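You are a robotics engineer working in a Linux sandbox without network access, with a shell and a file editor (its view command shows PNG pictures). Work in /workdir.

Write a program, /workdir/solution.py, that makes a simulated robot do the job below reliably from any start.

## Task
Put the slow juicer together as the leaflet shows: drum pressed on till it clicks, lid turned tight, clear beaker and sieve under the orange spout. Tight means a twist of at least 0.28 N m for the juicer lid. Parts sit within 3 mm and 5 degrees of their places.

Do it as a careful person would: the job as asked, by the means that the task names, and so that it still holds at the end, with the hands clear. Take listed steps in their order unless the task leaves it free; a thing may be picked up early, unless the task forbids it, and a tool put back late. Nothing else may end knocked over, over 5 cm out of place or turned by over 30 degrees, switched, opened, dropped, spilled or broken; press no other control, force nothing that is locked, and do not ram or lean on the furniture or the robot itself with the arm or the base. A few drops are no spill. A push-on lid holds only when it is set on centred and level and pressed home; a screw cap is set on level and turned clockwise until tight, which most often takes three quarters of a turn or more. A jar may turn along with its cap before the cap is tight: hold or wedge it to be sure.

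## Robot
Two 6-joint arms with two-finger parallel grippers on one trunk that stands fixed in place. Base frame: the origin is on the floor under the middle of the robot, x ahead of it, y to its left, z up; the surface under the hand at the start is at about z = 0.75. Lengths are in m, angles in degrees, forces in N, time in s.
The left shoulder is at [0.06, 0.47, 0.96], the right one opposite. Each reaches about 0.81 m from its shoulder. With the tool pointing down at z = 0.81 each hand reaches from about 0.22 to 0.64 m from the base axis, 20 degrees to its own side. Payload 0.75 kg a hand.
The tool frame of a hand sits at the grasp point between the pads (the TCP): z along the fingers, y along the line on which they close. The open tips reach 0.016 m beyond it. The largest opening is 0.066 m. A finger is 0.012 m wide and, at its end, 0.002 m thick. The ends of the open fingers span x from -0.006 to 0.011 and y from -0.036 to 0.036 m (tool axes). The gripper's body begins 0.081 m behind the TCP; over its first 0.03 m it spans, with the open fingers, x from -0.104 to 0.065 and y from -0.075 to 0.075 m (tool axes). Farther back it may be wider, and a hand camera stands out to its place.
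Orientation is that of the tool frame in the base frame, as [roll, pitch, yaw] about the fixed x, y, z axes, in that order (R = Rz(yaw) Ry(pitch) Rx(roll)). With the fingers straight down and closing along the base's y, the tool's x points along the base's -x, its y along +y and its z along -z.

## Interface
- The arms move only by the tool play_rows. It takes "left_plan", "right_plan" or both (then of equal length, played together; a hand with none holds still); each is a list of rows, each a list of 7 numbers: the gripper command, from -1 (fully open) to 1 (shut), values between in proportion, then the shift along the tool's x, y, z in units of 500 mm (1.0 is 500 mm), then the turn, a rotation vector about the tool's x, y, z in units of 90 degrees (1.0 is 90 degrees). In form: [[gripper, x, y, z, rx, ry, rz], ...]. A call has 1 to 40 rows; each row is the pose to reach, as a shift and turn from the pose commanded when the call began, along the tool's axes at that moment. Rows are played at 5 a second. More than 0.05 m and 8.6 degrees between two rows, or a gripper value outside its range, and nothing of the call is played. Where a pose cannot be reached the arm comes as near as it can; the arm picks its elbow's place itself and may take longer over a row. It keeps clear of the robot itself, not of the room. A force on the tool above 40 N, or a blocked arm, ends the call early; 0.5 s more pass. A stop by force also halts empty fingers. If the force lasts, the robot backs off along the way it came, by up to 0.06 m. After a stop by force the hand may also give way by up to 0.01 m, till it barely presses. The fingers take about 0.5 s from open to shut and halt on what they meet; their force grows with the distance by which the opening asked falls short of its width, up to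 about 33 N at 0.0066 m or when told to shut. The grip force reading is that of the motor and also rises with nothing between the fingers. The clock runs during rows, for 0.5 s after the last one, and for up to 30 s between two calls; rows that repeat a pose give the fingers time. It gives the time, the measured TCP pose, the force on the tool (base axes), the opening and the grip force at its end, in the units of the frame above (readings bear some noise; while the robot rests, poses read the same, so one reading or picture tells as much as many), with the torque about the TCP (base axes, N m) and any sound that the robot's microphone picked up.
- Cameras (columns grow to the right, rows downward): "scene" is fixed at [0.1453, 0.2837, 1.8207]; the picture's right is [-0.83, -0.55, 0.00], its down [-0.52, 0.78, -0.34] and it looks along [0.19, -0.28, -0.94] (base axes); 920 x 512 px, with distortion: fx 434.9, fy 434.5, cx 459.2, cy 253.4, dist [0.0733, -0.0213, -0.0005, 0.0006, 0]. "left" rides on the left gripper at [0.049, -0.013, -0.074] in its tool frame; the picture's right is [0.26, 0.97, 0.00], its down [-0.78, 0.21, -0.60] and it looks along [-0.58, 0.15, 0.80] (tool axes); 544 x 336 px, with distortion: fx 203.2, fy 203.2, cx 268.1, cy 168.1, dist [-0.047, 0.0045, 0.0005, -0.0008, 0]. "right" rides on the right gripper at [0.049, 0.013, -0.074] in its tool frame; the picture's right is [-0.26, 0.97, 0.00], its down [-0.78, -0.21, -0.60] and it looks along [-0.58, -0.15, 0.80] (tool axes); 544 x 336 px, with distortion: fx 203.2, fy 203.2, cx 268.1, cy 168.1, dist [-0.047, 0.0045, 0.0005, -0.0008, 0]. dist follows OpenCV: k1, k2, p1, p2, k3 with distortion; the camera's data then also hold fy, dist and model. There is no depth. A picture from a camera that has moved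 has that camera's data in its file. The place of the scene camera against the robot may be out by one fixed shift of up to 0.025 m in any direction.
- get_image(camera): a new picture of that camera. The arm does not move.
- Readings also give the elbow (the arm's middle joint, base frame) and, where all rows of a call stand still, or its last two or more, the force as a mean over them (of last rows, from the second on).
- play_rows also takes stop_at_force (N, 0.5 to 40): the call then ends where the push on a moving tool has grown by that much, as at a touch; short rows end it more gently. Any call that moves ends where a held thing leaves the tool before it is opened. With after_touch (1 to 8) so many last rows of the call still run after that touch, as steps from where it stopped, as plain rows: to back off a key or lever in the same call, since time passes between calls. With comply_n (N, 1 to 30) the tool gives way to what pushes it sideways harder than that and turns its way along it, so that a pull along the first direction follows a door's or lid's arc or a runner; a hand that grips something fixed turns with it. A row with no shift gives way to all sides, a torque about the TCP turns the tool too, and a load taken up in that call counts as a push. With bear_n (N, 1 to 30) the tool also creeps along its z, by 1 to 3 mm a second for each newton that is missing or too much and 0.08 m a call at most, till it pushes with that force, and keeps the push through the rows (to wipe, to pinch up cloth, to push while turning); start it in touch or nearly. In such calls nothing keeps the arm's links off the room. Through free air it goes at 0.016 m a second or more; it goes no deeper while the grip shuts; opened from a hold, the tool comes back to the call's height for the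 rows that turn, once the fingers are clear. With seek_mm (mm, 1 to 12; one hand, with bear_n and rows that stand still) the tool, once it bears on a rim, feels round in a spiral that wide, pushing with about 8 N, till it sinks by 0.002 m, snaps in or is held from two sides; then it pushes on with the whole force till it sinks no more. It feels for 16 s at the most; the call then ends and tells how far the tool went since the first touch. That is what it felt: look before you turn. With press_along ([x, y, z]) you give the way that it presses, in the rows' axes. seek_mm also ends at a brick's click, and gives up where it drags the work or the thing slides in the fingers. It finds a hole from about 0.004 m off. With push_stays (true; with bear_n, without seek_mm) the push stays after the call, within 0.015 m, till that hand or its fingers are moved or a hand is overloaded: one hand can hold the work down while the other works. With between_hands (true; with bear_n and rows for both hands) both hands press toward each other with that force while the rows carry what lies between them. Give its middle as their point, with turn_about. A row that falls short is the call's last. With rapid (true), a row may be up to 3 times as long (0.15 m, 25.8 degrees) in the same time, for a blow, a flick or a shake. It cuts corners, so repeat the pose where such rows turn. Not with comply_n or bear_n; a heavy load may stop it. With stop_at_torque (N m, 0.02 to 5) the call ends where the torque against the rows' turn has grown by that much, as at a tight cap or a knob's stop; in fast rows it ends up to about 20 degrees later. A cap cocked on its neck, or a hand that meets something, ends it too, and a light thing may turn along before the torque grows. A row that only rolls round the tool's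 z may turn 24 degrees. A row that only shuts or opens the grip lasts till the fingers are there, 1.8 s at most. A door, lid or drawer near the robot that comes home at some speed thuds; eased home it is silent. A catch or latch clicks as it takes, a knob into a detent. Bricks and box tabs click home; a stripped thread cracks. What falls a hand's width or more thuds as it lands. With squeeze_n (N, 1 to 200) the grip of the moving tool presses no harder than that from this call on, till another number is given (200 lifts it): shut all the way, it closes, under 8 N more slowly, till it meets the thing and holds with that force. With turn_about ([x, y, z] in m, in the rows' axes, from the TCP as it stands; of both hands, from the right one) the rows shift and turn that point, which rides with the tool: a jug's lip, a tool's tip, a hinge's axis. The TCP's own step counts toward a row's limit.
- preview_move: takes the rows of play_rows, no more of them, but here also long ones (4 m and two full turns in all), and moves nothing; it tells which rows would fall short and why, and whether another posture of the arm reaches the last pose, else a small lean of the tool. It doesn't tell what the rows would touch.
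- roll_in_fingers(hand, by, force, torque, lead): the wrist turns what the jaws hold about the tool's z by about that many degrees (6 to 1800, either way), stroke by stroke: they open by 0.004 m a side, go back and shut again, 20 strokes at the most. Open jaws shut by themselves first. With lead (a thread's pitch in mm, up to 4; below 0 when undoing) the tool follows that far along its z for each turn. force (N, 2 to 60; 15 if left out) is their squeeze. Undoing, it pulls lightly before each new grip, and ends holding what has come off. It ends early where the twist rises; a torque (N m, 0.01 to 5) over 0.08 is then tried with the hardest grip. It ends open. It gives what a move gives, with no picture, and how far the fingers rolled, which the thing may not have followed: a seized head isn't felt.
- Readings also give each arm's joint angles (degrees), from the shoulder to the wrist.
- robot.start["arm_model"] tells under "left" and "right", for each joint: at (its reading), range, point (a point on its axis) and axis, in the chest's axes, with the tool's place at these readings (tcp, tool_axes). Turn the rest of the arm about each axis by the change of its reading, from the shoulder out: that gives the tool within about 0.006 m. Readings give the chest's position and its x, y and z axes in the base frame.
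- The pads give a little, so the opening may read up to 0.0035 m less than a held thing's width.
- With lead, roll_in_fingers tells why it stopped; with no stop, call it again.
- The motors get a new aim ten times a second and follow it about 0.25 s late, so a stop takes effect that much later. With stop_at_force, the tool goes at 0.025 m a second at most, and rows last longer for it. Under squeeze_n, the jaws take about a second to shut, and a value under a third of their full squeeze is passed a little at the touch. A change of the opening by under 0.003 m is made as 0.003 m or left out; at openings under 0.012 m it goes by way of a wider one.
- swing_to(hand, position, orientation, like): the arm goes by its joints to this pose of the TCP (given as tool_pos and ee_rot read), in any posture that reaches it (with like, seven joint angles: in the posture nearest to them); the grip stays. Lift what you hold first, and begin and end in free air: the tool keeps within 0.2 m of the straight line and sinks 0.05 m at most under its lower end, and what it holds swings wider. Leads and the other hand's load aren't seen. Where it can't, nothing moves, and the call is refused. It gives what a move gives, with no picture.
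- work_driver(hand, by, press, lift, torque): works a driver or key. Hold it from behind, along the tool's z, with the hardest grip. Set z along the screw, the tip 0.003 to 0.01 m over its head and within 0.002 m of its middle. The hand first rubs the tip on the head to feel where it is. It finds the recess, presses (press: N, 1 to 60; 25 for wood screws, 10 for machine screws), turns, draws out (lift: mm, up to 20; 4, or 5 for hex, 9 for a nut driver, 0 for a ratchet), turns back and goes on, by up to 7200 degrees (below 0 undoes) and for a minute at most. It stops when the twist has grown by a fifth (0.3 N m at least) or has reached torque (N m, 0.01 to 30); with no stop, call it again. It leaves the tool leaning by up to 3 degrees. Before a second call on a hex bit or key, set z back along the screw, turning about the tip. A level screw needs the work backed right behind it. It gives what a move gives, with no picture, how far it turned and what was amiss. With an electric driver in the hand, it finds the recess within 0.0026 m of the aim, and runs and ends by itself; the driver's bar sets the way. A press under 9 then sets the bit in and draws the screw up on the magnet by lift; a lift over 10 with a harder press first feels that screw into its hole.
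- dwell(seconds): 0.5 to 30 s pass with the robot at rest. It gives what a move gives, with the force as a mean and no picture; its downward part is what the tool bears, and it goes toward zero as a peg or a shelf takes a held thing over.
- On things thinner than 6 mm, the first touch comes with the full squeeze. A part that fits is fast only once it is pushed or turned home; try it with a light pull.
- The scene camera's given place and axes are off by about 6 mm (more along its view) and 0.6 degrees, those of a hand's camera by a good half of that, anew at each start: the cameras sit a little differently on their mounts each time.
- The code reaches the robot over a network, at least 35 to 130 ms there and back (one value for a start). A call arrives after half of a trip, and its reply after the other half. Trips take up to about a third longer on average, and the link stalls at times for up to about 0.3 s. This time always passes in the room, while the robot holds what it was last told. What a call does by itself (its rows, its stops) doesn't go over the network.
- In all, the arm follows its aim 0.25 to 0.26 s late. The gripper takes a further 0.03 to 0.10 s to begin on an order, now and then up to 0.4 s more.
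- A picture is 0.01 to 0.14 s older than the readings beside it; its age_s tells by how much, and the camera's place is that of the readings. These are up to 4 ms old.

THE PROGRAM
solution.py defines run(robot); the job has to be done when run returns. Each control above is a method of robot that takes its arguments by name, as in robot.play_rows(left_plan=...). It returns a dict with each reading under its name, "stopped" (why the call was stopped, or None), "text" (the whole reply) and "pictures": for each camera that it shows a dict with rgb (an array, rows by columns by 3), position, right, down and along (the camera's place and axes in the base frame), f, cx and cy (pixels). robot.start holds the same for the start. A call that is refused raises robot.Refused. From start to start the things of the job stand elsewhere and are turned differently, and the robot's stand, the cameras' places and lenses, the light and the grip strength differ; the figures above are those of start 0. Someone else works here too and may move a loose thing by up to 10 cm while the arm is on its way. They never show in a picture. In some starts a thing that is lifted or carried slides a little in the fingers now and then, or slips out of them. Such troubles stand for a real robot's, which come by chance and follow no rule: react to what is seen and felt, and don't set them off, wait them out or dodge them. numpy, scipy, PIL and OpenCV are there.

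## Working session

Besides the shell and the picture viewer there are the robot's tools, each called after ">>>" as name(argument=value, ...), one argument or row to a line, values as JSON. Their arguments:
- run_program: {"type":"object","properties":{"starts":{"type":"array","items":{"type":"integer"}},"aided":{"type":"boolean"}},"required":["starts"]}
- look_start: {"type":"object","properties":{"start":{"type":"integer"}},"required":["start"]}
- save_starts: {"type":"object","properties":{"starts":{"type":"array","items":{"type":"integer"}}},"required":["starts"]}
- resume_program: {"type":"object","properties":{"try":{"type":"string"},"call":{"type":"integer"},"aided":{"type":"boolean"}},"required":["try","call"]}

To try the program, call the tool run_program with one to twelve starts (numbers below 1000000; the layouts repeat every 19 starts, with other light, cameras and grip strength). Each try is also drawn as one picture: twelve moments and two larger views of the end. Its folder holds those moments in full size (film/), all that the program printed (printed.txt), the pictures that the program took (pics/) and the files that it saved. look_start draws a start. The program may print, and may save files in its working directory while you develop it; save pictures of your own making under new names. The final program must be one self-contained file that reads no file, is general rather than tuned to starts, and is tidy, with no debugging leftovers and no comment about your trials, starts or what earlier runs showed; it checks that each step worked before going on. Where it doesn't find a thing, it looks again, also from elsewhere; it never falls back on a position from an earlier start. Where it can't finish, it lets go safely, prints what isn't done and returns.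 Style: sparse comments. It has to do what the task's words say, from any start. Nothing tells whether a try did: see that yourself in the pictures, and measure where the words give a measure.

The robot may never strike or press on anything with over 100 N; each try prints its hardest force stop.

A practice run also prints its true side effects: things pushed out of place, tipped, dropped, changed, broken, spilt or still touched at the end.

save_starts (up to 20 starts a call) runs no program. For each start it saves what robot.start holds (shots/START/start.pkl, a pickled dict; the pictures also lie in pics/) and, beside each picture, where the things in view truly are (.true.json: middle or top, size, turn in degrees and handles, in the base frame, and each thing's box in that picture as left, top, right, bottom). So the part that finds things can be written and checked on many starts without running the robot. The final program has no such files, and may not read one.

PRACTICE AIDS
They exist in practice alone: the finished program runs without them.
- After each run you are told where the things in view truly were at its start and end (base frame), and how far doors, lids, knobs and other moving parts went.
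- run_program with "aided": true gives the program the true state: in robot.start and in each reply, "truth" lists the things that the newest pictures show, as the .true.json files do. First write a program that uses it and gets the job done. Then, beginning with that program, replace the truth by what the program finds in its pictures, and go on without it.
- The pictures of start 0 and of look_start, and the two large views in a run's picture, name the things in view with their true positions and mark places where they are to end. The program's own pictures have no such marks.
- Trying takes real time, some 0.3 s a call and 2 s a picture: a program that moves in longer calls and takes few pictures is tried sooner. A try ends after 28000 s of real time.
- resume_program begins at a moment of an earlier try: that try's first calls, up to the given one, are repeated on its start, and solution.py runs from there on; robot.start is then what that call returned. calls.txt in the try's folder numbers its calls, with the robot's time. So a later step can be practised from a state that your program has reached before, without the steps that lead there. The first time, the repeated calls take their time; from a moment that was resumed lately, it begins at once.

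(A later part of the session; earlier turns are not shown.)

>>> run_program(
  starts=[121,102,98,113],
  aided=true,
)

```text
start 121: the program ran to its end; ended at 1854 s after 805 calls; force stops 0; side effects: none; picture: runs/058_start121/film.png
truly, at the start (base frame, m): slow juicer base middle [0.547, -0.097, 0.813], turned -90.0 degrees; green wiper cage middle [0.479, 0.129, 0.781], turned -94.0 degrees; clear juice beaker middle [0.381, 0.342, 0.786], turned -94.0 degrees; froth sieve middle [0.374, 0.248, 0.769], turned -94.0 degrees; orange seal middle [0.369, 0.167, 0.759], turned -94.0 degrees; cone strainer middle [0.492, -0.423, 0.786], turned -91.0 degrees; black pulp beaker middle [0.49, -0.517, 0.786], turned -91.0 degrees; brown auger middle [0.376, -0.305, 0.788], turned -91.0 degrees; cream feed cone middle [0.38, -0.397, 0.771], turned -91.0 degrees; black pusher middle [0.379, -0.491, 0.79], turned -91.0 degrees; juicing drum middle [0.489, 0.286, 0.779], turned -94.0 degrees; juicer lid middle [0.488, -0.313, 0.796], turned -91.0 degrees; left juicer tray middle [0.432, 0.235, 0.756], turned -94.0 degrees; right juicer tray middle [0.436, -0.406, 0.756], turned -91.0 degrees; bar spoon middle [0.575, -0.46, 0.754], turned 88.0 degrees
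truly, at the end (base frame, m): slow juicer base middle [0.391, -0.091, 0.813], turned -97.0 degrees; green wiper cage middle [0.392, -0.092, 0.883], turned -86.0 degrees; clear juice beaker middle [0.403, 0.001, 0.794], turned -104.0 degrees; froth sieve middle [0.403, 0.001, 0.819], turned -141.0 degrees; cone strainer middle [0.39, -0.092, 0.888], turned -56.0 degrees; black pulp beaker middle [0.379, -0.184, 0.794], turned -45.0 degrees; brown auger middle [0.39, -0.091, 0.9], turned -81.0 degrees; cream feed cone middle [0.391, -0.091, 0.979], turned -73.0 degrees; black pusher middle [0.391, -0.091, 0.975], turned -16.0 degrees; juicing drum middle [0.391, -0.09, 0.875], turned -97.0 degrees; juicer lid middle [0.391, -0.091, 0.932], turned 164.0 degrees; right juicer tray middle [0.436, -0.406, 0.756], turned -91.0 degrees; window handle middle [0.296, -0.849, 1.287], turned to 0.0 degrees (shut 0.0, open 90.0); paper straw middle [0.595, 0.53, 0.858], turned 145.0 degrees; paper straw middle [0.602, 0.536, 0.858], turned 134.0 degrees; paper straw middle [0.623, 0.481, 0.858], turned -84.0 degrees
truly, parts that move: window handle turns from 0 (shut) to 90 (open) degrees: 0 at the start, 0 to 0 on the way, 0 at the end
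[45] Base: the base is not where it was; looking again.
[71] STARTED OVER; missing [] [('clear', 7.7), ('black', 1.9), ('sieve', 7.7), ('drum', 5.5), ('seal', 8.5), ('cage', 8.3), ('strai', 1.4), ('auger', 2.7), ('lid', 1.3), ('feed ', 1.3), ('pushe', 2.7)
[96] PLAN {'link': array([0.001, 0.012, 0.   ]), 'drum': np.int64(-1), 'strainer': np.int64(2), 'feed cone': np.int64(-2)}
[96] CORRUPTED link
[207] CORRUPTED left -1
[209] Drum: the base is not where it was.
[227] Base: the base is not where it was; looking again.
[252] STARTED OVER; missing [] [('drum', 7.5), ('seal', 9.5), ('cage', 9.5), ('strai', 0.6), ('auger', 1.0), ('lid', 1.8), ('feed ', 1.8), ('pushe', 3.6)]
[385] CORRUPTED right 2
[387] Strainer: the base is not where it was.
[399] Base: the base is not where it was; looking again.
[424] STARTED OVER; missing [] [('strai', 2.1), ('auger', 0.9), ('lid', 1.5), ('feed ', 1.5), ('pushe', 3.0)]
[569] The lid is tight: 0.78 N m after 108 degrees.
[581] CORRUPTED right -2
[583] Feed cone: the base is not where it was.
[596] Base: the base is not where it was; looking again.
[621] STARTED OVER; missing [] [('feed ', 2.3), ('pushe', 2.3)]
[625] PLAN {'link': array([0.001, 0.012, 0.   ]), 'drum': np.int64(-1), 'strainer': np.int64(2), 'feed cone': np.int64(-2)}
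[625] CORRUPTED link
[633] Base: the base is not where it was; looking again.
[658] STARTED OVER; missing [] [('feed ', 1.3), ('pushe', 2.7)]
[683] CORRUPTED right -2
[685] Feed cone: the base is not where it was.
[697] Base: the base is not where it was; looking again.
[722] STARTED OVER; missing [] [('feed ', 1.2), ('pushe', 3.0)]
[803] The juicer is put together.

start 102: the program ran to its end; ended at 2459 s after 1061 calls; force stops 0; side effects: none; picture: runs/058_start102/film.png
truly, at the start (base frame, m): slow juicer base middle [0.547, -0.097, 0.813], turned -90.0 degrees; green wiper cage middle [0.479, 0.129, 0.781], turned -94.0 degrees; clear juice beaker middle [0.381, 0.342, 0.786], turned -94.0 degrees; froth sieve middle [0.374, 0.248, 0.769], turned -94.0 degrees; orange seal middle [0.369, 0.167, 0.759], turned -94.0 degrees; cone strainer middle [0.492, -0.423, 0.786], turned -91.0 degrees; black pulp beaker middle [0.49, -0.517, 0.786], turned -91.0 degrees; brown auger middle [0.376, -0.305, 0.788], turned -91.0 degrees; cream feed cone middle [0.38, -0.397, 0.771], turned -91.0 degrees; black pusher middle [0.379, -0.491, 0.79], turned -91.0 degrees; juicing drum middle [0.489, 0.286, 0.779], turned -94.0 degrees; juicer lid middle [0.488, -0.313, 0.796], turned -91.0 degrees; left juicer tray middle [0.432, 0.235, 0.756], turned -94.0 degrees; right juicer tray middle [0.436, -0.406, 0.756], turned -91.0 degrees; mug middle [0.62, 0.295, 0.797], turned 110.0 degrees; juicer leaflet middle [0.755, -0.095, 0.883], turned -90.0 degrees
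truly, at the end (base frame, m): slow juicer base middle [0.384, -0.083, 0.813], turned -97.0 degrees; green wiper cage middle [0.383, -0.083, 0.883], turned -145.0 degrees; clear juice beaker middle [0.395, 0.01, 0.794], turned -104.0 degrees; froth sieve middle [0.395, 0.01, 0.819], turned 164.0 degrees; cone strainer middle [0.384, -0.083, 0.888], turned -54.0 degrees; black pulp beaker middle [0.372, -0.176, 0.794], turned -48.0 degrees; brown auger middle [0.384, -0.083, 0.9], turned -85.0 degrees; cream feed cone middle [0.383, -0.083, 0.979], turned -19.0 degrees; black pusher middle [0.39, -0.095, 1.004], turned -118.0 degrees; juicing drum middle [0.384, -0.082, 0.875], turned -97.0 degrees; juicer lid middle [0.384, -0.083, 0.932], turned 179.0 degrees; right juicer tray middle [0.436, -0.406, 0.756], turned -91.0 degrees
truly, parts that move: window handle turns from 0 (shut) to 90 (open) degrees: 0 at the start, 0 to 0 on the way, 0 at the end
[71] PLAN {'link': array([-0.038,  0.032,  0.   ]), 'sieve': np.int64(1), 'cage': np.int64(-2), 'pusher': np.int64(-2)}
[71] CORRUPTED link
[74] Base: the base is not where it was; looking again.
[99] STARTED OVER; missing [] [('clear', 6.6), ('black', 0.5), ('sieve', 5.2), ('drum', 7.3), ('seal', 8.0), ('cage', 10.1), ('strai', 1.9), ('auger', 0.9), ('lid', 1.5), ('feed ', 1.5), ('pushe', 3.6
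[193] CORRUPTED left 1
[197] Sieve: the base is not where it was.
[215] Base: the base is not where it was; looking again.
[240] STARTED OVER; missing [] [('sieve', 8.9), ('drum', 9.4), ('seal', 12.3), ('cage', 10.3), ('strai', 1.9), ('auger', 2.2), ('lid', 1.0), ('feed ', 1.0), ('pushe', 2.3)]
[373] CORRUPTED left -2
[377] Cage: the base is not where it was.
[395] Base: the base is not where it was; looking again.
[420] STARTED OVER; missing [] [('cage', 11.3), ('strai', 0.7), ('auger', 2.9), ('lid', 1.6), ('feed ', 1.6), ('pushe', 1.5)]
[610] The lid is tight: 0.84 N m after 96 degrees.
[652] CORRUPTED right -2
[654] Pusher: the base is not where it was.
[665] Base: the base is not where it was; looking again.
[690] STARTED OVER; missing [] [('pushe', 4.1)]
[694] PLAN {'link': array([-0.038,  0.032,  0.   ]), 'sieve': np.int64(1), 'cage': np.int64(-2), 'pusher': np.int64(-2)}
[694] CORRUPTED link
[697] Base: the base is not where it was; looking again.
[722] STARTED OVER; missing [] [('pushe', 2.6)]
[747] CORRUPTED right -2
[790] Pusher: it catches on its way down.
[864] Pusher: the base is not where it was.
[873] Base: the base is not where it was; looking again.
[898] STARTED OVER; missing [] [('pushe', 14.5)]
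[965] Pusher: it is not where it was.
[1011] Pusher: it was not found.
[1058] Pusher: the left arm cannot reach.
[1059] Pusher: the left arm cannot reach.
[1060] Pusher: the left arm cannot reach.
[1060] Stopped: the pusher could not be fitted. Not fitted: pusher.

start 98: the program ran to its end; ended at 1879 s after 807 calls; force stops 0; side effects: none; picture: runs/058_start98/film.png
truly, at the start (base frame, m): slow juicer base middle [0.5, 0.005, 0.813], turned -90.0 degrees; green wiper cage middle [0.449, 0.208, 0.781], turned -90.0 degrees; clear juice beaker middle [0.337, 0.414, 0.786], turned -90.0 degrees; froth sieve middle [0.337, 0.32, 0.769], turned -90.0 degrees; orange seal middle [0.337, 0.238, 0.759], turned -90.0 degrees; cone strainer middle [0.441, -0.321, 0.786], turned -88.0 degrees; black pulp beaker middle [0.445, -0.415, 0.786], turned -88.0 degrees; brown auger middle [0.319, -0.21, 0.788], turned -88.0 degrees; cream feed cone middle [0.328, -0.301, 0.771], turned -88.0 degrees; black pusher middle [0.332, -0.395, 0.79], turned -88.0 degrees; juicing drum middle [0.449, 0.365, 0.779], turned -90.0 degrees; juicer lid middle [0.431, -0.211, 0.796], turned -88.0 degrees; right juicer tray middle [0.385, -0.307, 0.756], turned -88.0 degrees; left juicer tray middle [0.395, 0.31, 0.756], turned -90.0 degrees; bar spoon middle [0.525, -0.36, 0.754], turned 88.0 degrees; blue ice cream ball middle [0.613, -0.27, 0.779], turned -10.0 degrees
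truly, at the end (base frame, m): slow juicer base middle [0.371, -0.005, 0.813], turned -90.0 degrees; green wiper cage middle [0.371, -0.004, 0.883], turned -92.0 degrees; clear juice beaker middle [0.37, 0.089, 0.794], turned -110.0 degrees; froth sieve middle [0.37, 0.089, 0.819], turned -140.0 degrees; cone strainer middle [0.371, -0.005, 0.888], turned -42.0 degrees; black pulp beaker middle [0.371, -0.099, 0.794], turned -61.0 degrees; brown auger middle [0.371, -0.005, 0.9], turned -52.0 degrees; cream feed cone middle [0.37, -0.005, 0.979], turned -39.0 degrees; black pusher middle [0.37, -0.005, 0.975], turned -6.0 degrees; juicing drum middle [0.371, -0.004, 0.875], turned -89.0 degrees; juicer lid middle [0.371, -0.005, 0.932], turned -127.0 degrees; paper straw middle [0.545, 0.63, 0.858], turned 145.0 degrees; right juicer tray middle [0.385, -0.307, 0.756], turned -88.0 degrees; paper straw middle [0.573, 0.581, 0.858], turned -84.0 degrees; left juicer tray middle [0.395, 0.31, 0.756], turned -90.0 degrees; paper straw middle [0.552, 0.636, 0.858], turned 134.0 degrees
truly, parts that move: window handle turns from 0 (shut) to 90 (open) degrees: 0 at the start, 0 to 0 on the way, 0 at the end
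[73] PLAN {'link': array([0.042, 0.028, 0.   ]), 'black beaker': np.int64(-2), 'auger': np.int64(-2), 'lid': np.int64(-2)}
[73] CORRUPTED link
[76] Base: the base is not where it was; looking again.
[101] STARTED OVER; missing [] [('clear', 5.7), ('black', 9.2), ('sieve', 3.6), ('drum', 7.2), ('seal', 5.2), ('cage', 4.7), ('strai', 10.1), ('auger', 13.5), ('lid', 14.9), ('feed ', 10.0), ('pushe',
[153] CORRUPTED right -2
[155] Black beaker: the base is not where it was.
[167] Base: the base is not where it was; looking again.
[192] STARTED OVER; missing [] [('black', 12.5), ('sieve', 6.7), ('drum', 5.9), ('seal', 3.7), ('cage', 5.4), ('strai', 13.2), ('auger', 14.9), ('lid', 16.2), ('feed ', 12.7), ('pushe', 10.0)]
[412] CORRUPTED right -2
[420] Auger: the base is not where it was.
[432] Base: the base is not where it was; looking again.
[457] STARTED OVER; missing [] [('auger', 14.7), ('lid', 14.6), ('feed ', 11.9), ('pushe', 11.0)]
[517] CORRUPTED right -2
[519] Lid: the base is not where it was.
[531] Base: the base is not where it was; looking again.
[556] STARTED OVER; missing [] [('lid', 15.9), ('feed ', 12.4), ('pushe', 9.6)]
[566] PLAN {'link': array([0.042, 0.028, 0.   ]), 'black beaker': np.int64(-2), 'auger': np.int64(-2), 'lid': np.int64(-2)}
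[566] CORRUPTED link
[569] Base: the base is not where it was; looking again.
[594] STARTED OVER; missing [] [('lid', 15.5), ('feed ', 13.8), ('pushe', 11.0)]
[621] CORRUPTED right -2
[623] Lid: the base is not where it was.
[635] Base: the base is not where it was; looking again.
[660] STARTED OVER; missing [] [('lid', 14.9), ('feed ', 11.7), ('pushe', 10.7)]
[737] The lid is tight: 0.80 N m after 96 degrees.
[806] The juicer is put together.

start 113: the program ran to its end; ended at 2259 s after 1058 calls; force stops 0; side effects: none; picture: runs/058_start113/film.png
truly, at the start (base frame, m): slow juicer base middle [0.5, 0.055, 0.813], turned -90.0 degrees; green wiper cage middle [0.427, 0.282, 0.781], turned -91.0 degrees; clear juice beaker middle [0.319, 0.49, 0.786], turned -91.0 degrees; froth sieve middle [0.317, 0.396, 0.769], turned -91.0 degrees; orange seal middle [0.316, 0.314, 0.759], turned -91.0 degrees; cone strainer middle [0.442, -0.282, 0.786], turned -91.0 degrees; black pulp beaker middle [0.441, -0.376, 0.786], turned -91.0 degrees; brown auger middle [0.326, -0.165, 0.788], turned -91.0 degrees; cream feed cone middle [0.331, -0.257, 0.771], turned -91.0 degrees; black pusher middle [0.329, -0.351, 0.79], turned -91.0 degrees; juicing drum middle [0.43, 0.439, 0.779], turned -91.0 degrees; juicer lid middle [0.438, -0.172, 0.796], turned -91.0 degrees; right juicer tray middle [0.386, -0.266, 0.756], turned -91.0 degrees; left juicer tray middle [0.375, 0.385, 0.756], turned -91.0 degrees; bar spoon middle [0.525, -0.31, 0.754], turned 88.0 degrees; blue ice cream ball middle [0.613, -0.22, 0.779], turned -10.0 degrees
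truly, at the end (base frame, m): slow juicer base middle [0.346, 0.058, 0.813], turned -89.0 degrees; green wiper cage middle [0.344, 0.06, 0.883], turned -138.0 degrees; clear juice beaker middle [0.345, 0.151, 0.794], turned -121.0 degrees; froth sieve middle [0.344, 0.15, 0.819], turned -91.0 degrees; cone strainer middle [0.342, 0.061, 0.897], turned -74.0 degrees; black pulp beaker middle [0.347, -0.036, 0.794], turned -31.0 degrees; brown auger middle [0.339, 0.063, 0.906], turned -101.0 degrees; cream feed cone middle [0.331, -0.257, 0.771], turned -91.0 degrees; black pusher middle [0.329, -0.351, 0.79], turned -91.0 degrees; juicing drum middle [0.346, 0.059, 0.875], turned -89.0 degrees; juicer lid middle [0.434, -0.2, 0.796], turned 67.0 degrees; left juicer tray middle [0.375, 0.385, 0.756], turned -91.0 degrees; paper straw middle [0.573, 0.631, 0.858], turned -84.0 degrees; paper straw middle [0.545, 0.68, 0.858], turned 145.0 degrees; right juicer tray middle [0.386, -0.266, 0.756], turned -91.0 degrees; paper straw middle [0.552, 0.686, 0.858], turned 134.0 degrees
[70] PLAN {'link': array([0.009, 0.007, 0.   ]), 'drum': np.int64(-1), 'seal': np.int64(1), 'lid': np.int64(2)}
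[70] CORRUPTED link
[115] Black beaker: it is not where it was.
[186] CORRUPTED left -1
[188] Drum: the base is not where it was.
[200] Base: the base is not where it was; looking again.
[225] STARTED OVER; missing [] [('drum', 7.7), ('seal', 3.7), ('cage', 9.5), ('strai', 6.9), ('auger', 5.8), ('lid', 6.9), ('feed ', 4.8), ('pushe', 6.4)]
[298] CORRUPTED left 1
[300] Seal: the base is not where it was.
[472] CORRUPTED right 2
[474] Lid: the base is not where it was.
[493] PLAN {'link': array([0.009, 0.007, 0.   ]), 'drum': np.int64(-1), 'seal': np.int64(1), 'lid': np.int64(2)}
[493] CORRUPTED link
[496] Base: the base is not where it was; looking again.
[521] STARTED OVER; missing [] [('lid', 2.7), ('feed ', 6.1), ('pushe', 3.9)]
[550] CORRUPTED right 2
[602] Lid: it catches on its way down.
[676] Lid: it catches on its way down.
[752] Lid: it catches on its way down.
[827] Lid: it catches on its way down.
[904] Lid: it catches on its way down.
[977] Lid: it catches on its way down.
[1051] Lid: it catches on its way down.
[1051] Stopped: the lid could not be fitted. Not fitted: lid, feed cone, pusher.
```

```bash
cd /workdir; grep -v "move \|  fit \|survey\|play " runs/058_start113/log.txt | awk -F'[][]' '$2>=290 && $2<=680' | cut -c1-210
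```

```text
[296]   held 28.4
[298]     watch seal belief [-25.8, 256.2, -74.7] 1.5 true [-24.5, 256.5, -76.0] 0 yaw -2.0
[298] CORRUPTED left 1
[300] Seal: the base is not where it was.
[304]   LOCATED base [348.2, 61.2, 749.9] 1.0 ([0.346, 0.058, 0.813], [0.75, 0.876], -89.0, 0)
[310] == [310] found  cpu 98
[314]   base at [0.353 0.063 0.75 ] 1.5 ([0.346, 0.058, 0.813], [0.75, 0.876], -89.0, 0)
[319]   base at [0.348 0.061 0.75 ] 1.0 ([0.346, 0.058, 0.813], [0.75, 0.876], -89.0, 0)
[324]   base at [0.351 0.063 0.75 ] 1.3 ([0.346, 0.058, 0.813], [0.75, 0.876], -89.0, 0)
[324]   recovered
[330]   SOUGHT seal [313.2, 485.4, 754.0] 0 true ([0.318, 0.484, 0.759], [0.754, 0.764], -58.0, 0)
[330]   choose seal left [0.3, 5.0, 0.0, 0.0, -50.0]
[330]   choose seal right [inf, 5.0, 0.0, 130.0, 130.0]
[338]   held 28.4
[340]     watch seal belief [-27.1, 425.2, -77.5] 0.8 true [-22.6, 425.5, -78.0] 0 yaw 32.0
[342]     watch seal belief [-2.2, 1.7, 64.8] 1.3 true [-3.0, 2.1, 64.0] 2 yaw -18.0
[344]     watch seal belief [-0.8, 0.1, 44.0] 0.5 true [-1.0, 0.0, 44.0] 1 yaw -18.0
[350]     watch seal belief [-0.3, 1.6, 25.6] 0.2 true [-1.0, 2.0, 25.0] 1 yaw -18.0
[355]     watch seal belief [-0.1, 0.1, 6.5] 0.4 true [0.0, 0.0, 6.0] 1 yaw -18.0
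[355]   lowered seal belief [-0.1, 0.1, 6.5] 0.4 true [0.0, 0.0, 6.0] 1 yaw -18.0
[359]   SEATED seal belief [0.1, -0.4, -0.1] 0.2 true [0.0, 0.0, -0.0] 0 yaw -18.0
[359] == [359] before cage  cpu 110
[359]   choose cage left [3.8, 20.0, 1.0, -30.0, -50.0]
[359]   choose cage right [inf, 20.0, 1.0, 130.0, 80.0]
[367]   held 2.9
[369]     watch cage belief [83.1, 223.6, -77.2] 0.3 true [84.9, 223.6, -77.0] 0 yaw -4.0
[371]     watch cage belief [-4.8, 4.6, 75.8] 0.2 true [-4.9, 5.1, 76.0] 0 yaw -23.0
[373]     watch cage belief [0.3, 0.3, 52.6] 0.2 true [0.0, 1.0, 53.0] 0 yaw -24.0
[381]     watch cage belief [-1.3, 1.8, 12.7] 0.1 true [-1.0, 2.0, 13.0] 0 yaw -23.0
[386]     watch cage belief [0.2, -0.9, 1.8] 0.3 true [0.0, 0.0, 2.0] 0 yaw -23.0
[386]   lowered cage belief [0.2, -0.9, 1.8] 0.3 true [0.0, 0.0, 2.0] 0 yaw -23.0
[390]   SEATED cage belief [0.2, -1.3, -0.5] 0.1 true [-0.0, -1.0, -0.0] 0 yaw -23.0
[390] == [390] before strainer  cpu 121
[390]   choose strainer left [inf, 20.0, 1.0, -130.0, -50.0]
[390]   choose strainer right [4.8, 20.0, 1.0, 30.0, 80.0]
[400]   held 4.0
[402]     watch strainer belief [85.3, -344.4, -77.2] 0.7 true [89.1, -341.6, -76.0] 0 yaw -2.0
[404]     watch strainer belief [-1.4, -4.1, 84.1] 0.8 true [-1.1, -4.0, 84.0] 0 yaw 48.0
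[406]     watch strainer belief [2.6, -1.8, 61.4] 0.4 true [2.0, -1.0, 61.0] 0 yaw 48.0
[417]     watch strainer belief [0.7, -0.0, 16.4] 0.2 true [0.0, 0.0, 16.0] 1 yaw 48.0
[424]     watch strainer belief [0.1, 0.3, 2.5] 0.5 true [-1.0, 0.0, 2.0] 1 yaw 48.0
[424]   lowered strainer belief [0.1, 0.3, 2.5] 0.5 true [-1.0, 0.0, 2.0] 1 yaw 48.0
[428]   SEATED strainer belief [0.2, 0.3, -0.0] 0.7 true [0.0, 0.0, -0.0] 0 yaw 48.0
[428] == [428] before auger  cpu 133
[428]   choose auger left [5.4, 35.0, 0.0, -80.0, -50.0]
[428]   choose auger right [4.2, 25.0, 0.0, 30.0, 60.0]
[438]   held 12.6
[440]     watch auger belief [-24.2, -224.2, -88.8] 0.9 true [-24.9, -223.6, -88.0] 0 yaw -2.0
[442]     watch auger belief [-5.4, -7.6, 85.6] 0.4 true [-7.1, -7.9, 86.0] 1 yaw 29.0
[444]     watch auger belief [1.4, -0.3, 62.6] 0.2 true [0.0, 0.0, 63.0] 1 yaw 28.0
[449]     watch auger belief [0.9, 1.5, 41.1] 0.6 true [0.0, 1.0, 41.0] 1 yaw 28.0
[457]     watch auger belief [0.8, 0.7, 0.0] 0.3 true [0.0, 0.0, -0.0] 1 yaw 29.0
[457]   lowered auger belief [0.8, 0.7, 0.0] 0.3 true [0.0, 0.0, -0.0] 1 yaw 29.0
[461]   SEATED auger belief [0.1, 0.4, -0.0] 1.1 true [0.0, 0.0, -0.0] 0 yaw 29.0
[461] == [461] before lid  cpu 144
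[461]   choose lid left [3.4, 50.0, 0.0, -60.0, -70.0]
[461]   choose lid right [0.1, 35.0, 0.0, 60.0, 60.0]
[470]   held 44.6
[472]     watch lid belief [89.5, -231.5, -113.8] 0.2 true [88.0, -232.6, -113.0] 0 yaw -1.0
[472] CORRUPTED right 2
[474] Lid: the base is not where it was.
[482]   LOCATED base [348.7, 63.8, 750.1] 1.6 ([0.346, 0.058, 0.813], [0.75, 0.876], -89.0, 0)
[488] == [488] found  cpu 173
[493]   base at [0.35  0.064 0.75 ] 1.5 ([0.346, 0.058, 0.813], [0.75, 0.876], -89.0, 0)
[493] PLAN {'link': array([0.009, 0.007, 0.   ]), 'drum': np.int64(-1), 'seal': np.int64(1), 'lid': np.int64(2)}
[493] CORRUPTED link
[496] Base: the base is not where it was; looking again.
[502]   LOCATED left tray [367.9, 386.9, 750.0] 2.9 ([0.375, 0.385, 0.756], [0.75, 0.762], -91.0, 0)
[505]   LOCATED right tray [383.7, -266.2, 750.0] -0.4 ([0.386, -0.266, 0.756], [0.75, 0.762], -91.0, 0)
[507]   LOCATED base [343.4, 61.8, 750.1] 0.3 ([0.346, 0.058, 0.813], [0.75, 0.876], -89.0, 0)
[521] STARTED OVER; missing [] [('lid', 2.7), ('feed ', 6.1), ('pushe', 3.9)]
[526]   base at [0.345 0.061 0.751] 0.9 ([0.346, 0.058, 0.813], [0.75, 0.876], -89.0, 0)
[531]   base at [0.346 0.062 0.751] 1.2 ([0.346, 0.058, 0.813], [0.75, 0.876], -89.0, 0)
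[536]   base at [0.347 0.061 0.751] 0.9 ([0.346, 0.058, 0.813], [0.75, 0.876], -89.0, 0)
[536]   recovered
[536]   choose lid left [inf, 35.0, 0.0, -130.0, -50.0]
[536]   choose lid right [0.1, 35.0, 0.0, -10.0, 60.0]
[548]   held 44.6
[550]     watch lid belief [79.2, -418.0, -116.6] 1.1 true [76.7, -420.4, -114.0] 0 yaw -20.0
[550] CORRUPTED right 2
[552]     watch lid belief [-6.2, -12.7, 68.7] 0.8 true [9.6, -21.2, 70.0] 1 yaw 49.0
[554]     watch lid belief [-1.6, -1.1, 50.0] 0.3 true [14.8, -9.3, 51.0] 1 yaw 49.0
[562]     watch lid belief [-0.4, 2.1, 28.9] 0.5 true [15.9, -6.3, 29.0] 1 yaw 48.0
[570]     watch lid belief [-1.1, 1.3, 28.8] 0.4 true [15.9, -7.3, 28.0] 2 yaw 48.0
[572]     watch lid belief [0.3, -1.5, 29.2] 0.8 true [16.8, -9.3, 29.0] 2 yaw 48.0
[581]     watch lid belief [-0.8, 1.5, 28.5] 0.4 true [16.9, -7.3, 29.0] 1 yaw 47.0
[583]     watch lid belief [-0.6, -2.5, 30.2] 1.0 true [16.8, -10.3, 30.0] 2 yaw 48.0
[591]     watch lid belief [0.1, 3.1, 27.6] 0.4 true [16.9, -6.3, 28.0] 1 yaw 47.0
[593]     watch lid belief [-1.1, -3.7, 29.4] 0.9 true [15.8, -12.3, 30.0] 2 yaw 47.0
[602]     watch lid belief [-1.0, 2.3, 28.1] 1.0 true [16.9, -7.3, 28.0] 2 yaw 47.0
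[602] Lid: it catches on its way down.
[608]   recovered
[614]   SOUGHT lid [432.4, -181.8, 754.0] 0 true ([0.437, -0.199, 0.796], [0.754, 0.838], -89.0, 0)
[614]   choose lid left [2.5, 55.0, 0.0, -60.0, -30.0]
[614]   choose lid right [0.1, 35.0, 0.0, 60.0, 60.0]
[623]   held 44.6
[625]     watch lid belief [68.9, -248.0, -114.1] 0.6 true [84.5, -258.5, -113.0] 0 yaw 1.0
[627]     watch lid belief [-8.3, -9.5, 69.9] 0.4 true [8.7, -18.2, 70.0] 0 yaw 0.0
[629]     watch lid belief [1.4, -0.3, 48.8] 0.3 true [17.8, -9.3, 50.0] 1 yaw 0.0
[636]     watch lid belief [0.8, 1.6, 29.2] 0.3 true [16.9, -7.3, 30.0] 1 yaw 0.0
[644]     watch lid belief [0.2, 1.6, 28.9] 0.9 true [16.9, -8.3, 30.0] 0 yaw 0.0
[646]     watch lid belief [-1.6, -2.3, 30.8] 0.9 true [14.8, -11.3, 31.0] 2 yaw 1.0
[654]     watch lid belief [-0.5, 1.3, 29.6] 0.5 true [15.9, -8.3, 29.0] 1 yaw 0.0
[656]     watch lid belief [-1.6, -3.0, 29.5] 1.0 true [14.8, -12.3, 29.0] 2 yaw 0.0
[665]     watch lid belief [-0.5, 2.5, 28.1] 0.7 true [14.9, -8.3, 28.0] 2 yaw 1.0
[667]     watch lid belief [-2.3, -2.2, 29.0] 1.0 true [13.8, -12.2, 29.0] 2 yaw 1.0
[676]     watch lid belief [0.0, 4.0, 28.5] 1.0 true [15.9, -6.3, 28.0] 1 yaw 1.0
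[676] Lid: it catches on its way down.
```

```bash
cd /workdir; grep -v "move \|survey\|play " runs/058_start102/log.txt | awk -F'[][]' '$2>=720' | cut -c1-190 | grep -v "fit right\|fit left" | head -120
```

```text
[722] STARTED OVER; missing [] [('pushe', 2.6)]
[724]    fit base 0.82 d1.2; clear  0.55 d1.2; black  0.71 d1.1; sieve 0.43 d1.1; drum 0.55 d1.1; cage 0.40 d1.0; strain 0.37 d1.0; auger 0.25 d1.0; lid 0.63 d1.0; feed c 0.68 d0.9
[726]    fit base 0.81 d1.7; clear  0.01 d1.8; black  0.67 d1.7; sieve 0.03 d1.7; drum 0.62 d1.7; cage 0.37 d1.7; strain 0.38 d1.7; auger 0.20 d1.7; lid 0.66 d1.7; feed c 0.57 d1.7
[726]   base at [ 0.381 -0.083  0.75 ] -7.1 ([0.384, -0.083, 0.813], [0.75, 0.876], -97.0, 0)
[729]    fit base 0.72 d10.8; clear  0.45 d10.4; black  0.61 d11.3; sieve 0.76 d10.3; drum 0.55 d10.8; cage 0.58 d10.8; strain 0.46 d10.8; auger 0.19 d10.8; lid 0.58 d10.9; feed c 0.74 d10.8
[731]    fit base 0.65 d1.8; clear  0.25 d2.0; black  0.11 d1.6; sieve 0.85 d2.0; drum 0.55 d1.8; cage 0.62 d1.8; strain 0.63 d1.8; auger 0.39 d1.9; lid 0.65 d1.9; feed c 0.51 d1.9
[731]   base at [ 0.38  -0.084  0.75 ] -6.7 ([0.384, -0.083, 0.813], [0.75, 0.876], -97.0, 0)
[734]    fit base 0.82 d1.2; clear  0.56 d1.0; black  0.70 d1.5; sieve 0.35 d0.9; drum 0.57 d1.1; cage 0.38 d1.1; strain 0.36 d1.1; auger 0.22 d1.1; lid 0.61 d1.0; feed c 0.70 d1.0
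[736]    fit base 0.82 d1.6; clear  0.02 d1.6; black  0.66 d1.6; sieve 0.01 d1.5; drum 0.61 d1.4; cage 0.36 d1.4; strain 0.38 d1.4; auger 0.17 d1.4; lid 0.65 d1.4; feed c 0.58 d1.3
[736]   base at [ 0.38  -0.083  0.75 ] -6.8 ([0.384, -0.083, 0.813], [0.75, 0.876], -97.0, 0)
[736]   recovered
[736]   choose pusher left [inf, 30.0, 0.0, -130.0, -130.0]
[736]   choose pusher right [5.8, 30.0, 0.0, 20.0, 50.0]
[738]    fit pusher 0.84 d1.2
[738]    fit pusher 0.84 d1.2
[738]    fit pusher 0.85 d0.6
[740]    fit pusher 0.81 d1.2
[740]    fit pusher 0.82 d1.1
[740]    fit pusher 0.81 d1.3
[745]   held 26.4
[747]    fit pusher 0.72 d2.0
[747]    fit pusher 0.71 d2.1
[747]    fit pusher 0.71 d2.2
[747]     watch pusher belief [164.5, -391.4, -159.3] 0.9 true [162.0, -392.2, -161.0] 0 yaw 8.0
[747] CORRUPTED right -2
[749]    fit pusher 0.35 d1.7; sieve 0.43 d1.2; drum 0.06 d1.0; strain 0.22 d1.0; lid 0.07 d1.0; feed c 0.27 d1.1
[749]    fit pusher 0.76 d7.3; sieve 0.42 d1.5; drum 0.13 d1.3; strain 0.23 d1.3; lid 0.09 d1.3; feed c 0.27 d1.1
[749]    fit pusher 0.76 d7.4; sieve 0.37 d1.8; drum 0.11 d1.5; strain 0.22 d1.5; lid 0.08 d1.5; feed c 0.28 d1.3
[749]     watch pusher belief [-7.0, -6.4, 82.9] 0.5 true [-21.3, 1.4, 82.0] 1 yaw 37.0
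[751]    fit pusher 0.76 d0.2; sieve 0.42 d0.5; drum 0.05 d0.5; strain 0.23 d0.5; auger 0.01 d0.5; lid 0.06 d0.5; feed c 0.26 d0.5
[751]    fit pusher 0.76 d0.2; sieve 0.40 d0.4; drum 0.05 d0.5; strain 0.23 d0.5; lid 0.05 d0.5; feed c 0.25 d0.5
[751]    fit pusher 0.76 d0.2; sieve 0.40 d0.4; drum 0.05 d0.4; strain 0.22 d0.4; lid 0.06 d0.5; feed c 0.25 d0.5
[751]     watch pusher belief [-1.0, -1.9, 65.1] 0.3 true [-16.0, 7.1, 64.0] 1 yaw 37.0
[756]    fit pusher 0.72 d0.6; sieve 0.34 d0.6; drum 0.12 d0.7; cage 0.03 d0.6; strain 0.28 d0.6; lid 0.20 d0.6; feed c 0.29 d0.5
[756]    fit pusher 0.72 d0.7; sieve 0.32 d0.6; drum 0.11 d0.6; cage 0.02 d0.6; strain 0.29 d0.6; lid 0.21 d0.6; feed c 0.29 d0.5
[756]    fit pusher 0.72 d0.7; sieve 0.34 d0.8; drum 0.14 d0.7; cage 0.02 d0.7; strain 0.28 d0.7; lid 0.22 d0.7; feed c 0.28 d0.5
[756]     watch pusher belief [1.5, -1.9, 42.3] 0.6 true [-13.0, 7.5, 41.0] 0 yaw 37.0
[761]    fit pusher 0.74 d0.9; sieve 0.23 d0.9; drum 0.13 d0.9; cage 0.02 d0.9; strain 0.21 d0.9; lid 0.20 d0.8; feed c 0.26 d0.9
[761]    fit pusher 0.74 d1.0; sieve 0.24 d0.5; drum 0.13 d0.3; cage 0.02 d0.3; strain 0.27 d0.3; lid 0.20 d0.3; feed c 0.24 d0.3
[761]    fit pusher 0.73 d1.0; sieve 0.25 d0.5; drum 0.14 d0.3; cage 0.03 d0.3; strain 0.27 d0.3; lid 0.18 d0.3; feed c 0.25 d0.3
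[761]     watch pusher belief [4.5, -2.3, 41.8] 0.8 true [-11.1, 8.7, 41.0] 1 yaw 37.0
[763]    fit pusher 0.74 d0.1; sieve 0.30 d0.7; drum 0.11 d0.7; cage 0.01 d0.7; strain 0.34 d0.7; auger 0.01 d0.7; lid 0.19 d0.7; feed c 0.28 d0.6
[763]    fit pusher 0.73 d0.2; sieve 0.29 d0.7; drum 0.12 d0.7; cage 0.01 d0.7; strain 0.34 d0.7; auger 0.01 d0.7; lid 0.19 d0.7; feed c 0.27 d0.6
[763]    fit pusher 0.74 d0.2; sieve 0.28 d0.8; drum 0.14 d0.8; cage 0.01 d0.7; strain 0.35 d0.7; auger 0.01 d0.7; lid 0.19 d0.7; feed c 0.27 d0.6
[763]     watch pusher belief [1.0, -1.6, 46.8] 0.4 true [-14.1, 8.3, 46.0] 0 yaw 37.0
[772]    fit pusher 0.76 d0.8; sieve 0.24 d0.4; drum 0.18 d0.4; cage 0.01 d0.4; strain 0.03 d0.4; lid 0.19 d0.4; feed c 0.21 d0.4
[772]    fit pusher 0.76 d1.0; sieve 0.23 d0.5; drum 0.19 d0.5; cage 0.01 d0.5; strain 0.03 d0.5; lid 0.20 d0.5; feed c 0.21 d0.5
[772]    fit pusher 0.75 d1.0; sieve 0.27 d0.4; drum 0.19 d0.3; cage 0.01 d0.3; strain 0.02 d0.3; lid 0.17 d0.3; feed c 0.20 d0.3
[772]     watch pusher belief [1.8, 2.4, 43.3] 0.5 true [-13.6, 12.4, 42.0] 1 yaw 37.0
[774]    fit pusher 0.76 d0.1; sieve 0.23 d0.6; drum 0.18 d0.6; cage 0.01 d0.6; strain 0.25 d0.6; lid 0.09 d0.5; feed c 0.27 d0.5
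[774]    fit pusher 0.75 d0.1; sieve 0.23 d0.5; drum 0.18 d0.5; cage 0.01 d0.5; strain 0.23 d0.5; lid 0.09 d0.5; feed c 0.28 d0.5
[774]    fit pusher 0.75 d0.1; sieve 0.22 d0.5; drum 0.18 d0.6; cage 0.01 d0.6; strain 0.27 d0.6; lid 0.08 d0.5; feed c 0.27 d0.5
[774]     watch pusher belief [-0.1, -0.7, 48.0] 0.0 true [-15.4, 10.2, 46.0] 1 yaw 37.0
[779]    fit pusher 0.74 d2.1; sieve 0.25 d1.3; drum 0.21 d1.2; cage 0.04 d1.2; strain 0.27 d1.2; lid 0.19 d1.2; feed c 0.27 d1.2
[779]    fit pusher 0.74 d3.0; sieve 0.26 d1.4; drum 0.17 d1.3; cage 0.04 d1.3; strain 0.29 d1.3; lid 0.18 d1.3; feed c 0.27 d1.2
[779]    fit pusher 0.74 d3.0; sieve 0.25 d1.3; drum 0.17 d1.2; cage 0.04 d1.2; strain 0.27 d1.2; lid 0.18 d1.2; feed c 0.27 d1.2
[779]     watch pusher belief [0.7, -0.7, 42.8] 0.6 true [-14.4, 10.3, 42.0] 0 yaw 37.0
[781]    fit pusher 0.74 d0.7; sieve 0.28 d0.3; drum 0.24 d0.2; cage 0.00 d0.2; strain 0.11 d0.2; lid 0.11 d0.2; feed c 0.29 d0.2
[781]    fit pusher 0.74 d0.9; sieve 0.30 d0.3; drum 0.24 d0.3; cage 0.00 d0.3; strain 0.11 d0.3; lid 0.11 d0.2; feed c 0.29 d0.2
[781]    fit pusher 0.75 d0.8; sieve 0.29 d0.4; drum 0.25 d0.3; cage 0.00 d0.3; strain 0.11 d0.3; lid 0.12 d0.2; feed c 0.29 d0.2
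[781]     watch pusher belief [-2.6, -0.6, 47.7] 0.9 true [-16.5, 11.1, 47.0] 0 yaw 37.0
[790]    fit pusher 0.75 d1.5; sieve 0.17 d0.8; drum 0.03 d0.8; strain 0.22 d0.8; lid 0.09 d0.7; feed c 0.18 d0.6
[790]    fit pusher 0.75 d1.8; sieve 0.17 d0.9; drum 0.02 d0.8; strain 0.23 d0.8; lid 0.06 d0.8; feed c 0.17 d0.7
[790]    fit pusher 0.75 d1.8; sieve 0.19 d0.9; drum 0.03 d0.8; strain 0.22 d0.8; lid 0.08 d0.8; feed c 0.18 d0.7
[790]     watch pusher belief [2.6, 1.3, 43.0] 0.2 true [-12.6, 12.6, 42.0] 0 yaw 37.0
[790] Pusher: it catches on its way down.
[791]    fit pusher 0.75 d0.8
[791]    fit pusher 0.74 d1.2
[791]    fit pusher 0.75 d1.2
[795]   recovered
[801]   SOUGHT pusher [376.3, -505.5, 754.0] 0 true ([0.377, -0.493, 0.79], [0.754, 0.826], -141.0, 0)
[801]   choose pusher left [inf, 30.0, 0.0, -130.0, -130.0]
[801]   choose pusher right [5.9, 30.0, 0.0, 20.0, 50.0]
[803]    fit pusher 0.81 d0.5
[803]    fit pusher 0.82 d0.4
[803]    fit pusher 0.85 d1.2
[805]    fit pusher 0.81 d0.7
[805]    fit pusher 0.81 d0.7
[805]    fit pusher 0.81 d0.7
[809]   held 26.4
[811]    fit pusher 0.74 d2.9
[811]    fit pusher 0.73 d3.0
[811]    fit pusher 0.72 d2.5
[811]     watch pusher belief [51.4, -422.3, -156.0] 2.0 true [46.2, -409.4, -159.0] 1 yaw -44.0
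[813]    fit pusher 0.69 d0.3; sieve 0.41 d3.1; drum 0.25 d2.8; cage 0.09 d2.8; strain 0.22 d2.8; auger 0.26 d2.7; lid 0.25 d2.6; feed c 0.27 d2.4
[813]    fit pusher 0.73 d0.4; sieve 0.40 d2.1; drum 0.20 d2.0; cage 0.08 d2.0; strain 0.24 d2.0; auger 0.28 d1.9; lid 0.23 d1.9; feed c 0.27 d1.7
[813]    fit pusher 0.73 d0.4; sieve 0.44 d3.4; drum 0.32 d3.0; cage 0.08 d3.0; strain 0.23 d3.0; auger 0.24 d2.9; lid 0.26 d2.8; feed c 0.27 d2.5
[813]     watch pusher belief [-11.8, -8.3, 87.7] 0.3 true [-23.3, 1.2, 86.0] 1 yaw -13.0
[815]    fit pusher 0.68 d0.1; sieve 0.43 d0.9; drum 0.22 d0.8; cage 0.04 d0.8; strain 0.27 d0.8; auger 0.21 d0.8; lid 0.19 d0.8; feed c 0.28 d0.8
[815]    fit pusher 0.72 d0.4; sieve 0.43 d0.5; drum 0.20 d0.5; cage 0.04 d0.5; strain 0.26 d0.5; auger 0.24 d0.6; lid 0.20 d0.5; feed c 0.27 d0.6
[815]    fit pusher 0.72 d0.4; sieve 0.43 d0.6; drum 0.21 d0.6; cage 0.04 d0.6; strain 0.27 d0.6; auger 0.21 d0.6; lid 0.20 d0.6; feed c 0.27 d0.6
[815]     watch pusher belief [-2.6, 0.9, 64.4] 0.3 true [-14.5, 11.3, 62.0] 2 yaw -13.0
[820]    fit pusher 0.70 d0.4; clear  0.03 d1.1; sieve 0.27 d1.0; drum 0.15 d1.0; cage 0.18 d1.0; strain 0.30 d1.0; auger 0.13 d1.0; lid 0.22 d1.0; feed c 0.29 d0.9
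[820]    fit pusher 0.74 d0.7; clear  0.04 d1.0; sieve 0.29 d1.0; drum 0.16 d0.9; cage 0.16 d0.9; strain 0.31 d0.9; auger 0.13 d0.9; lid 0.23 d0.9; feed c 0.27 d0.8
[820]    fit pusher 0.74 d0.7; clear  0.03 d0.8; sieve 0.26 d0.8; drum 0.14 d0.8; cage 0.16 d0.8; strain 0.30 d0.8; auger 0.14 d0.8; lid 0.23 d0.8; feed c 0.28 d0.7
[820]     watch pusher belief [0.0, -3.5, 42.4] 0.5 true [-11.0, 7.7, 40.0] 2 yaw -14.0
[828]    fit pusher 0.67 d1.6; sieve 0.29 d1.2; drum 0.09 d1.2; cage 0.07 d1.2; strain 0.25 d1.2; auger 0.23 d1.2; lid 0.24 d1.1; feed c 0.28 d1.0
[828]    fit pusher 0.71 d3.8; sieve 0.27 d1.2; drum 0.08 d1.2; cage 0.05 d1.2; strain 0.30 d1.2; auger 0.24 d1.3; lid 0.23 d1.1; feed c 0.27 d1.0
[828]    fit pusher 0.71 d2.5; sieve 0.28 d1.2; drum 0.09 d1.2; cage 0.06 d1.2; strain 0.29 d1.2; auger 0.24 d1.3; lid 0.22 d1.1; feed c 0.28 d1.0
[828]     watch pusher belief [1.5, -1.3, 41.8] 0.5 true [-9.3, 9.9, 40.0] 3 yaw -13.0
[830]    fit pusher 0.70 d0.7; sieve 0.38 d0.4; drum 0.06 d0.3; cage 0.01 d0.3; strain 0.23 d0.3; auger 0.27 d0.3; lid 0.24 d0.3; feed c 0.27 d0.4
[830]    fit pusher 0.75 d1.1; sieve 0.37 d0.4; drum 0.06 d0.3; cage 0.01 d0.3; strain 0.23 d0.3; auger 0.27 d0.3; lid 0.24 d0.3; feed c 0.27 d0.4
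[830]    fit pusher 0.75 d1.1; sieve 0.37 d0.4; drum 0.06 d0.3; cage 0.01 d0.3; strain 0.23 d0.3; auger 0.27 d0.3; lid 0.24 d0.3; feed c 0.27 d0.4
[830]     watch pusher belief [-0.4, -0.9, 50.7] 2.8 true [-10.3, 9.8, 49.0] 2 yaw -13.0
[839]    fit pusher 0.74 d2.3; sieve 0.28 d0.9; drum 0.10 d0.9; cage 0.01 d0.9; strain 0.26 d0.9; lid 0.23 d0.9; feed c 0.27 d1.0
[839]    fit pusher 0.74 d2.8; sieve 0.29 d1.0; drum 0.10 d1.0; cage 0.01 d1.0; strain 0.25 d1.0; lid 0.22 d1.0; feed c 0.27 d1.0
[839]    fit pusher 0.74 d2.8; sieve 0.27 d0.9; drum 0.10 d0.9; cage 0.01 d0.9; strain 0.21 d0.9; lid 0.22 d0.9; feed c 0.27 d1.0
[839]     watch pusher belief [0.5, -0.5, 41.6] 1.0 true [-10.4, 10.8, 41.0] 1 yaw -12.0
[841]    fit pusher 0.74 d0.5; sieve 0.18 d0.5; drum 0.10 d0.5; cage 0.01 d0.5; strain 0.37 d0.5; lid 0.09 d0.4; feed c 0.23 d0.4
[841]    fit pusher 0.75 d0.6; sieve 0.16 d0.4; drum 0.09 d0.4; cage 0.01 d0.4; strain 0.38 d0.4; lid 0.11 d0.4; feed c 0.23 d0.4
[841]    fit pusher 0.75 d0.6; sieve 0.17 d0.5; drum 0.09 d0.4; cage 0.01 d0.4; strain 0.34 d0.4; lid 0.09 d0.4; feed c 0.22 d0.4
[841]     watch pusher belief [0.9, -1.1, 47.2] 0.4 true [-9.3, 9.9, 47.0] 0 yaw -12.0
[850]    fit pusher 0.75 d2.8; sieve 0.22 d1.2; drum 0.22 d1.1; cage 0.01 d1.1; strain 0.04 d1.1; lid 0.18 d1.1; feed c 0.24 d1.1
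[850]    fit pusher 0.76 d3.2; sieve 0.23 d1.6; drum 0.24 d1.5; cage 0.01 d1.5; strain 0.05 d1.5; lid 0.20 d1.5; feed c 0.26 d1.4
[850]    fit pusher 0.76 d3.2; sieve 0.21 d1.4; drum 0.21 d1.3; cage 0.01 d1.3; strain 0.05 d1.3; lid 0.19 d1.3; feed c 0.26 d1.2
[850]     watch pusher belief [0.8, -2.1, 40.3] 1.6 true [-9.3, 9.9, 40.0] 2 yaw -11.0
[852]    fit pusher 0.75 d0.4; sieve 0.08 d0.5; drum 0.08 d0.5; cage 0.00 d0.5; strain 0.16 d0.5; lid 0.10 d0.5; feed c 0.26 d0.4
[852]    fit pusher 0.75 d0.5; sieve 0.10 d0.5; drum 0.08 d0.5; cage 0.00 d0.5; strain 0.17 d0.5; lid 0.08 d0.4; feed c 0.26 d0.4
[852]    fit pusher 0.75 d0.5; sieve 0.10 d0.5; drum 0.08 d0.5; cage 0.00 d0.5; strain 0.16 d0.5; lid 0.08 d0.4; feed c 0.26 d0.4
[852]     watch pusher belief [0.6, -1.6, 44.5] 0.7 true [-9.3, 9.9, 45.0] 0 yaw -11.0
```

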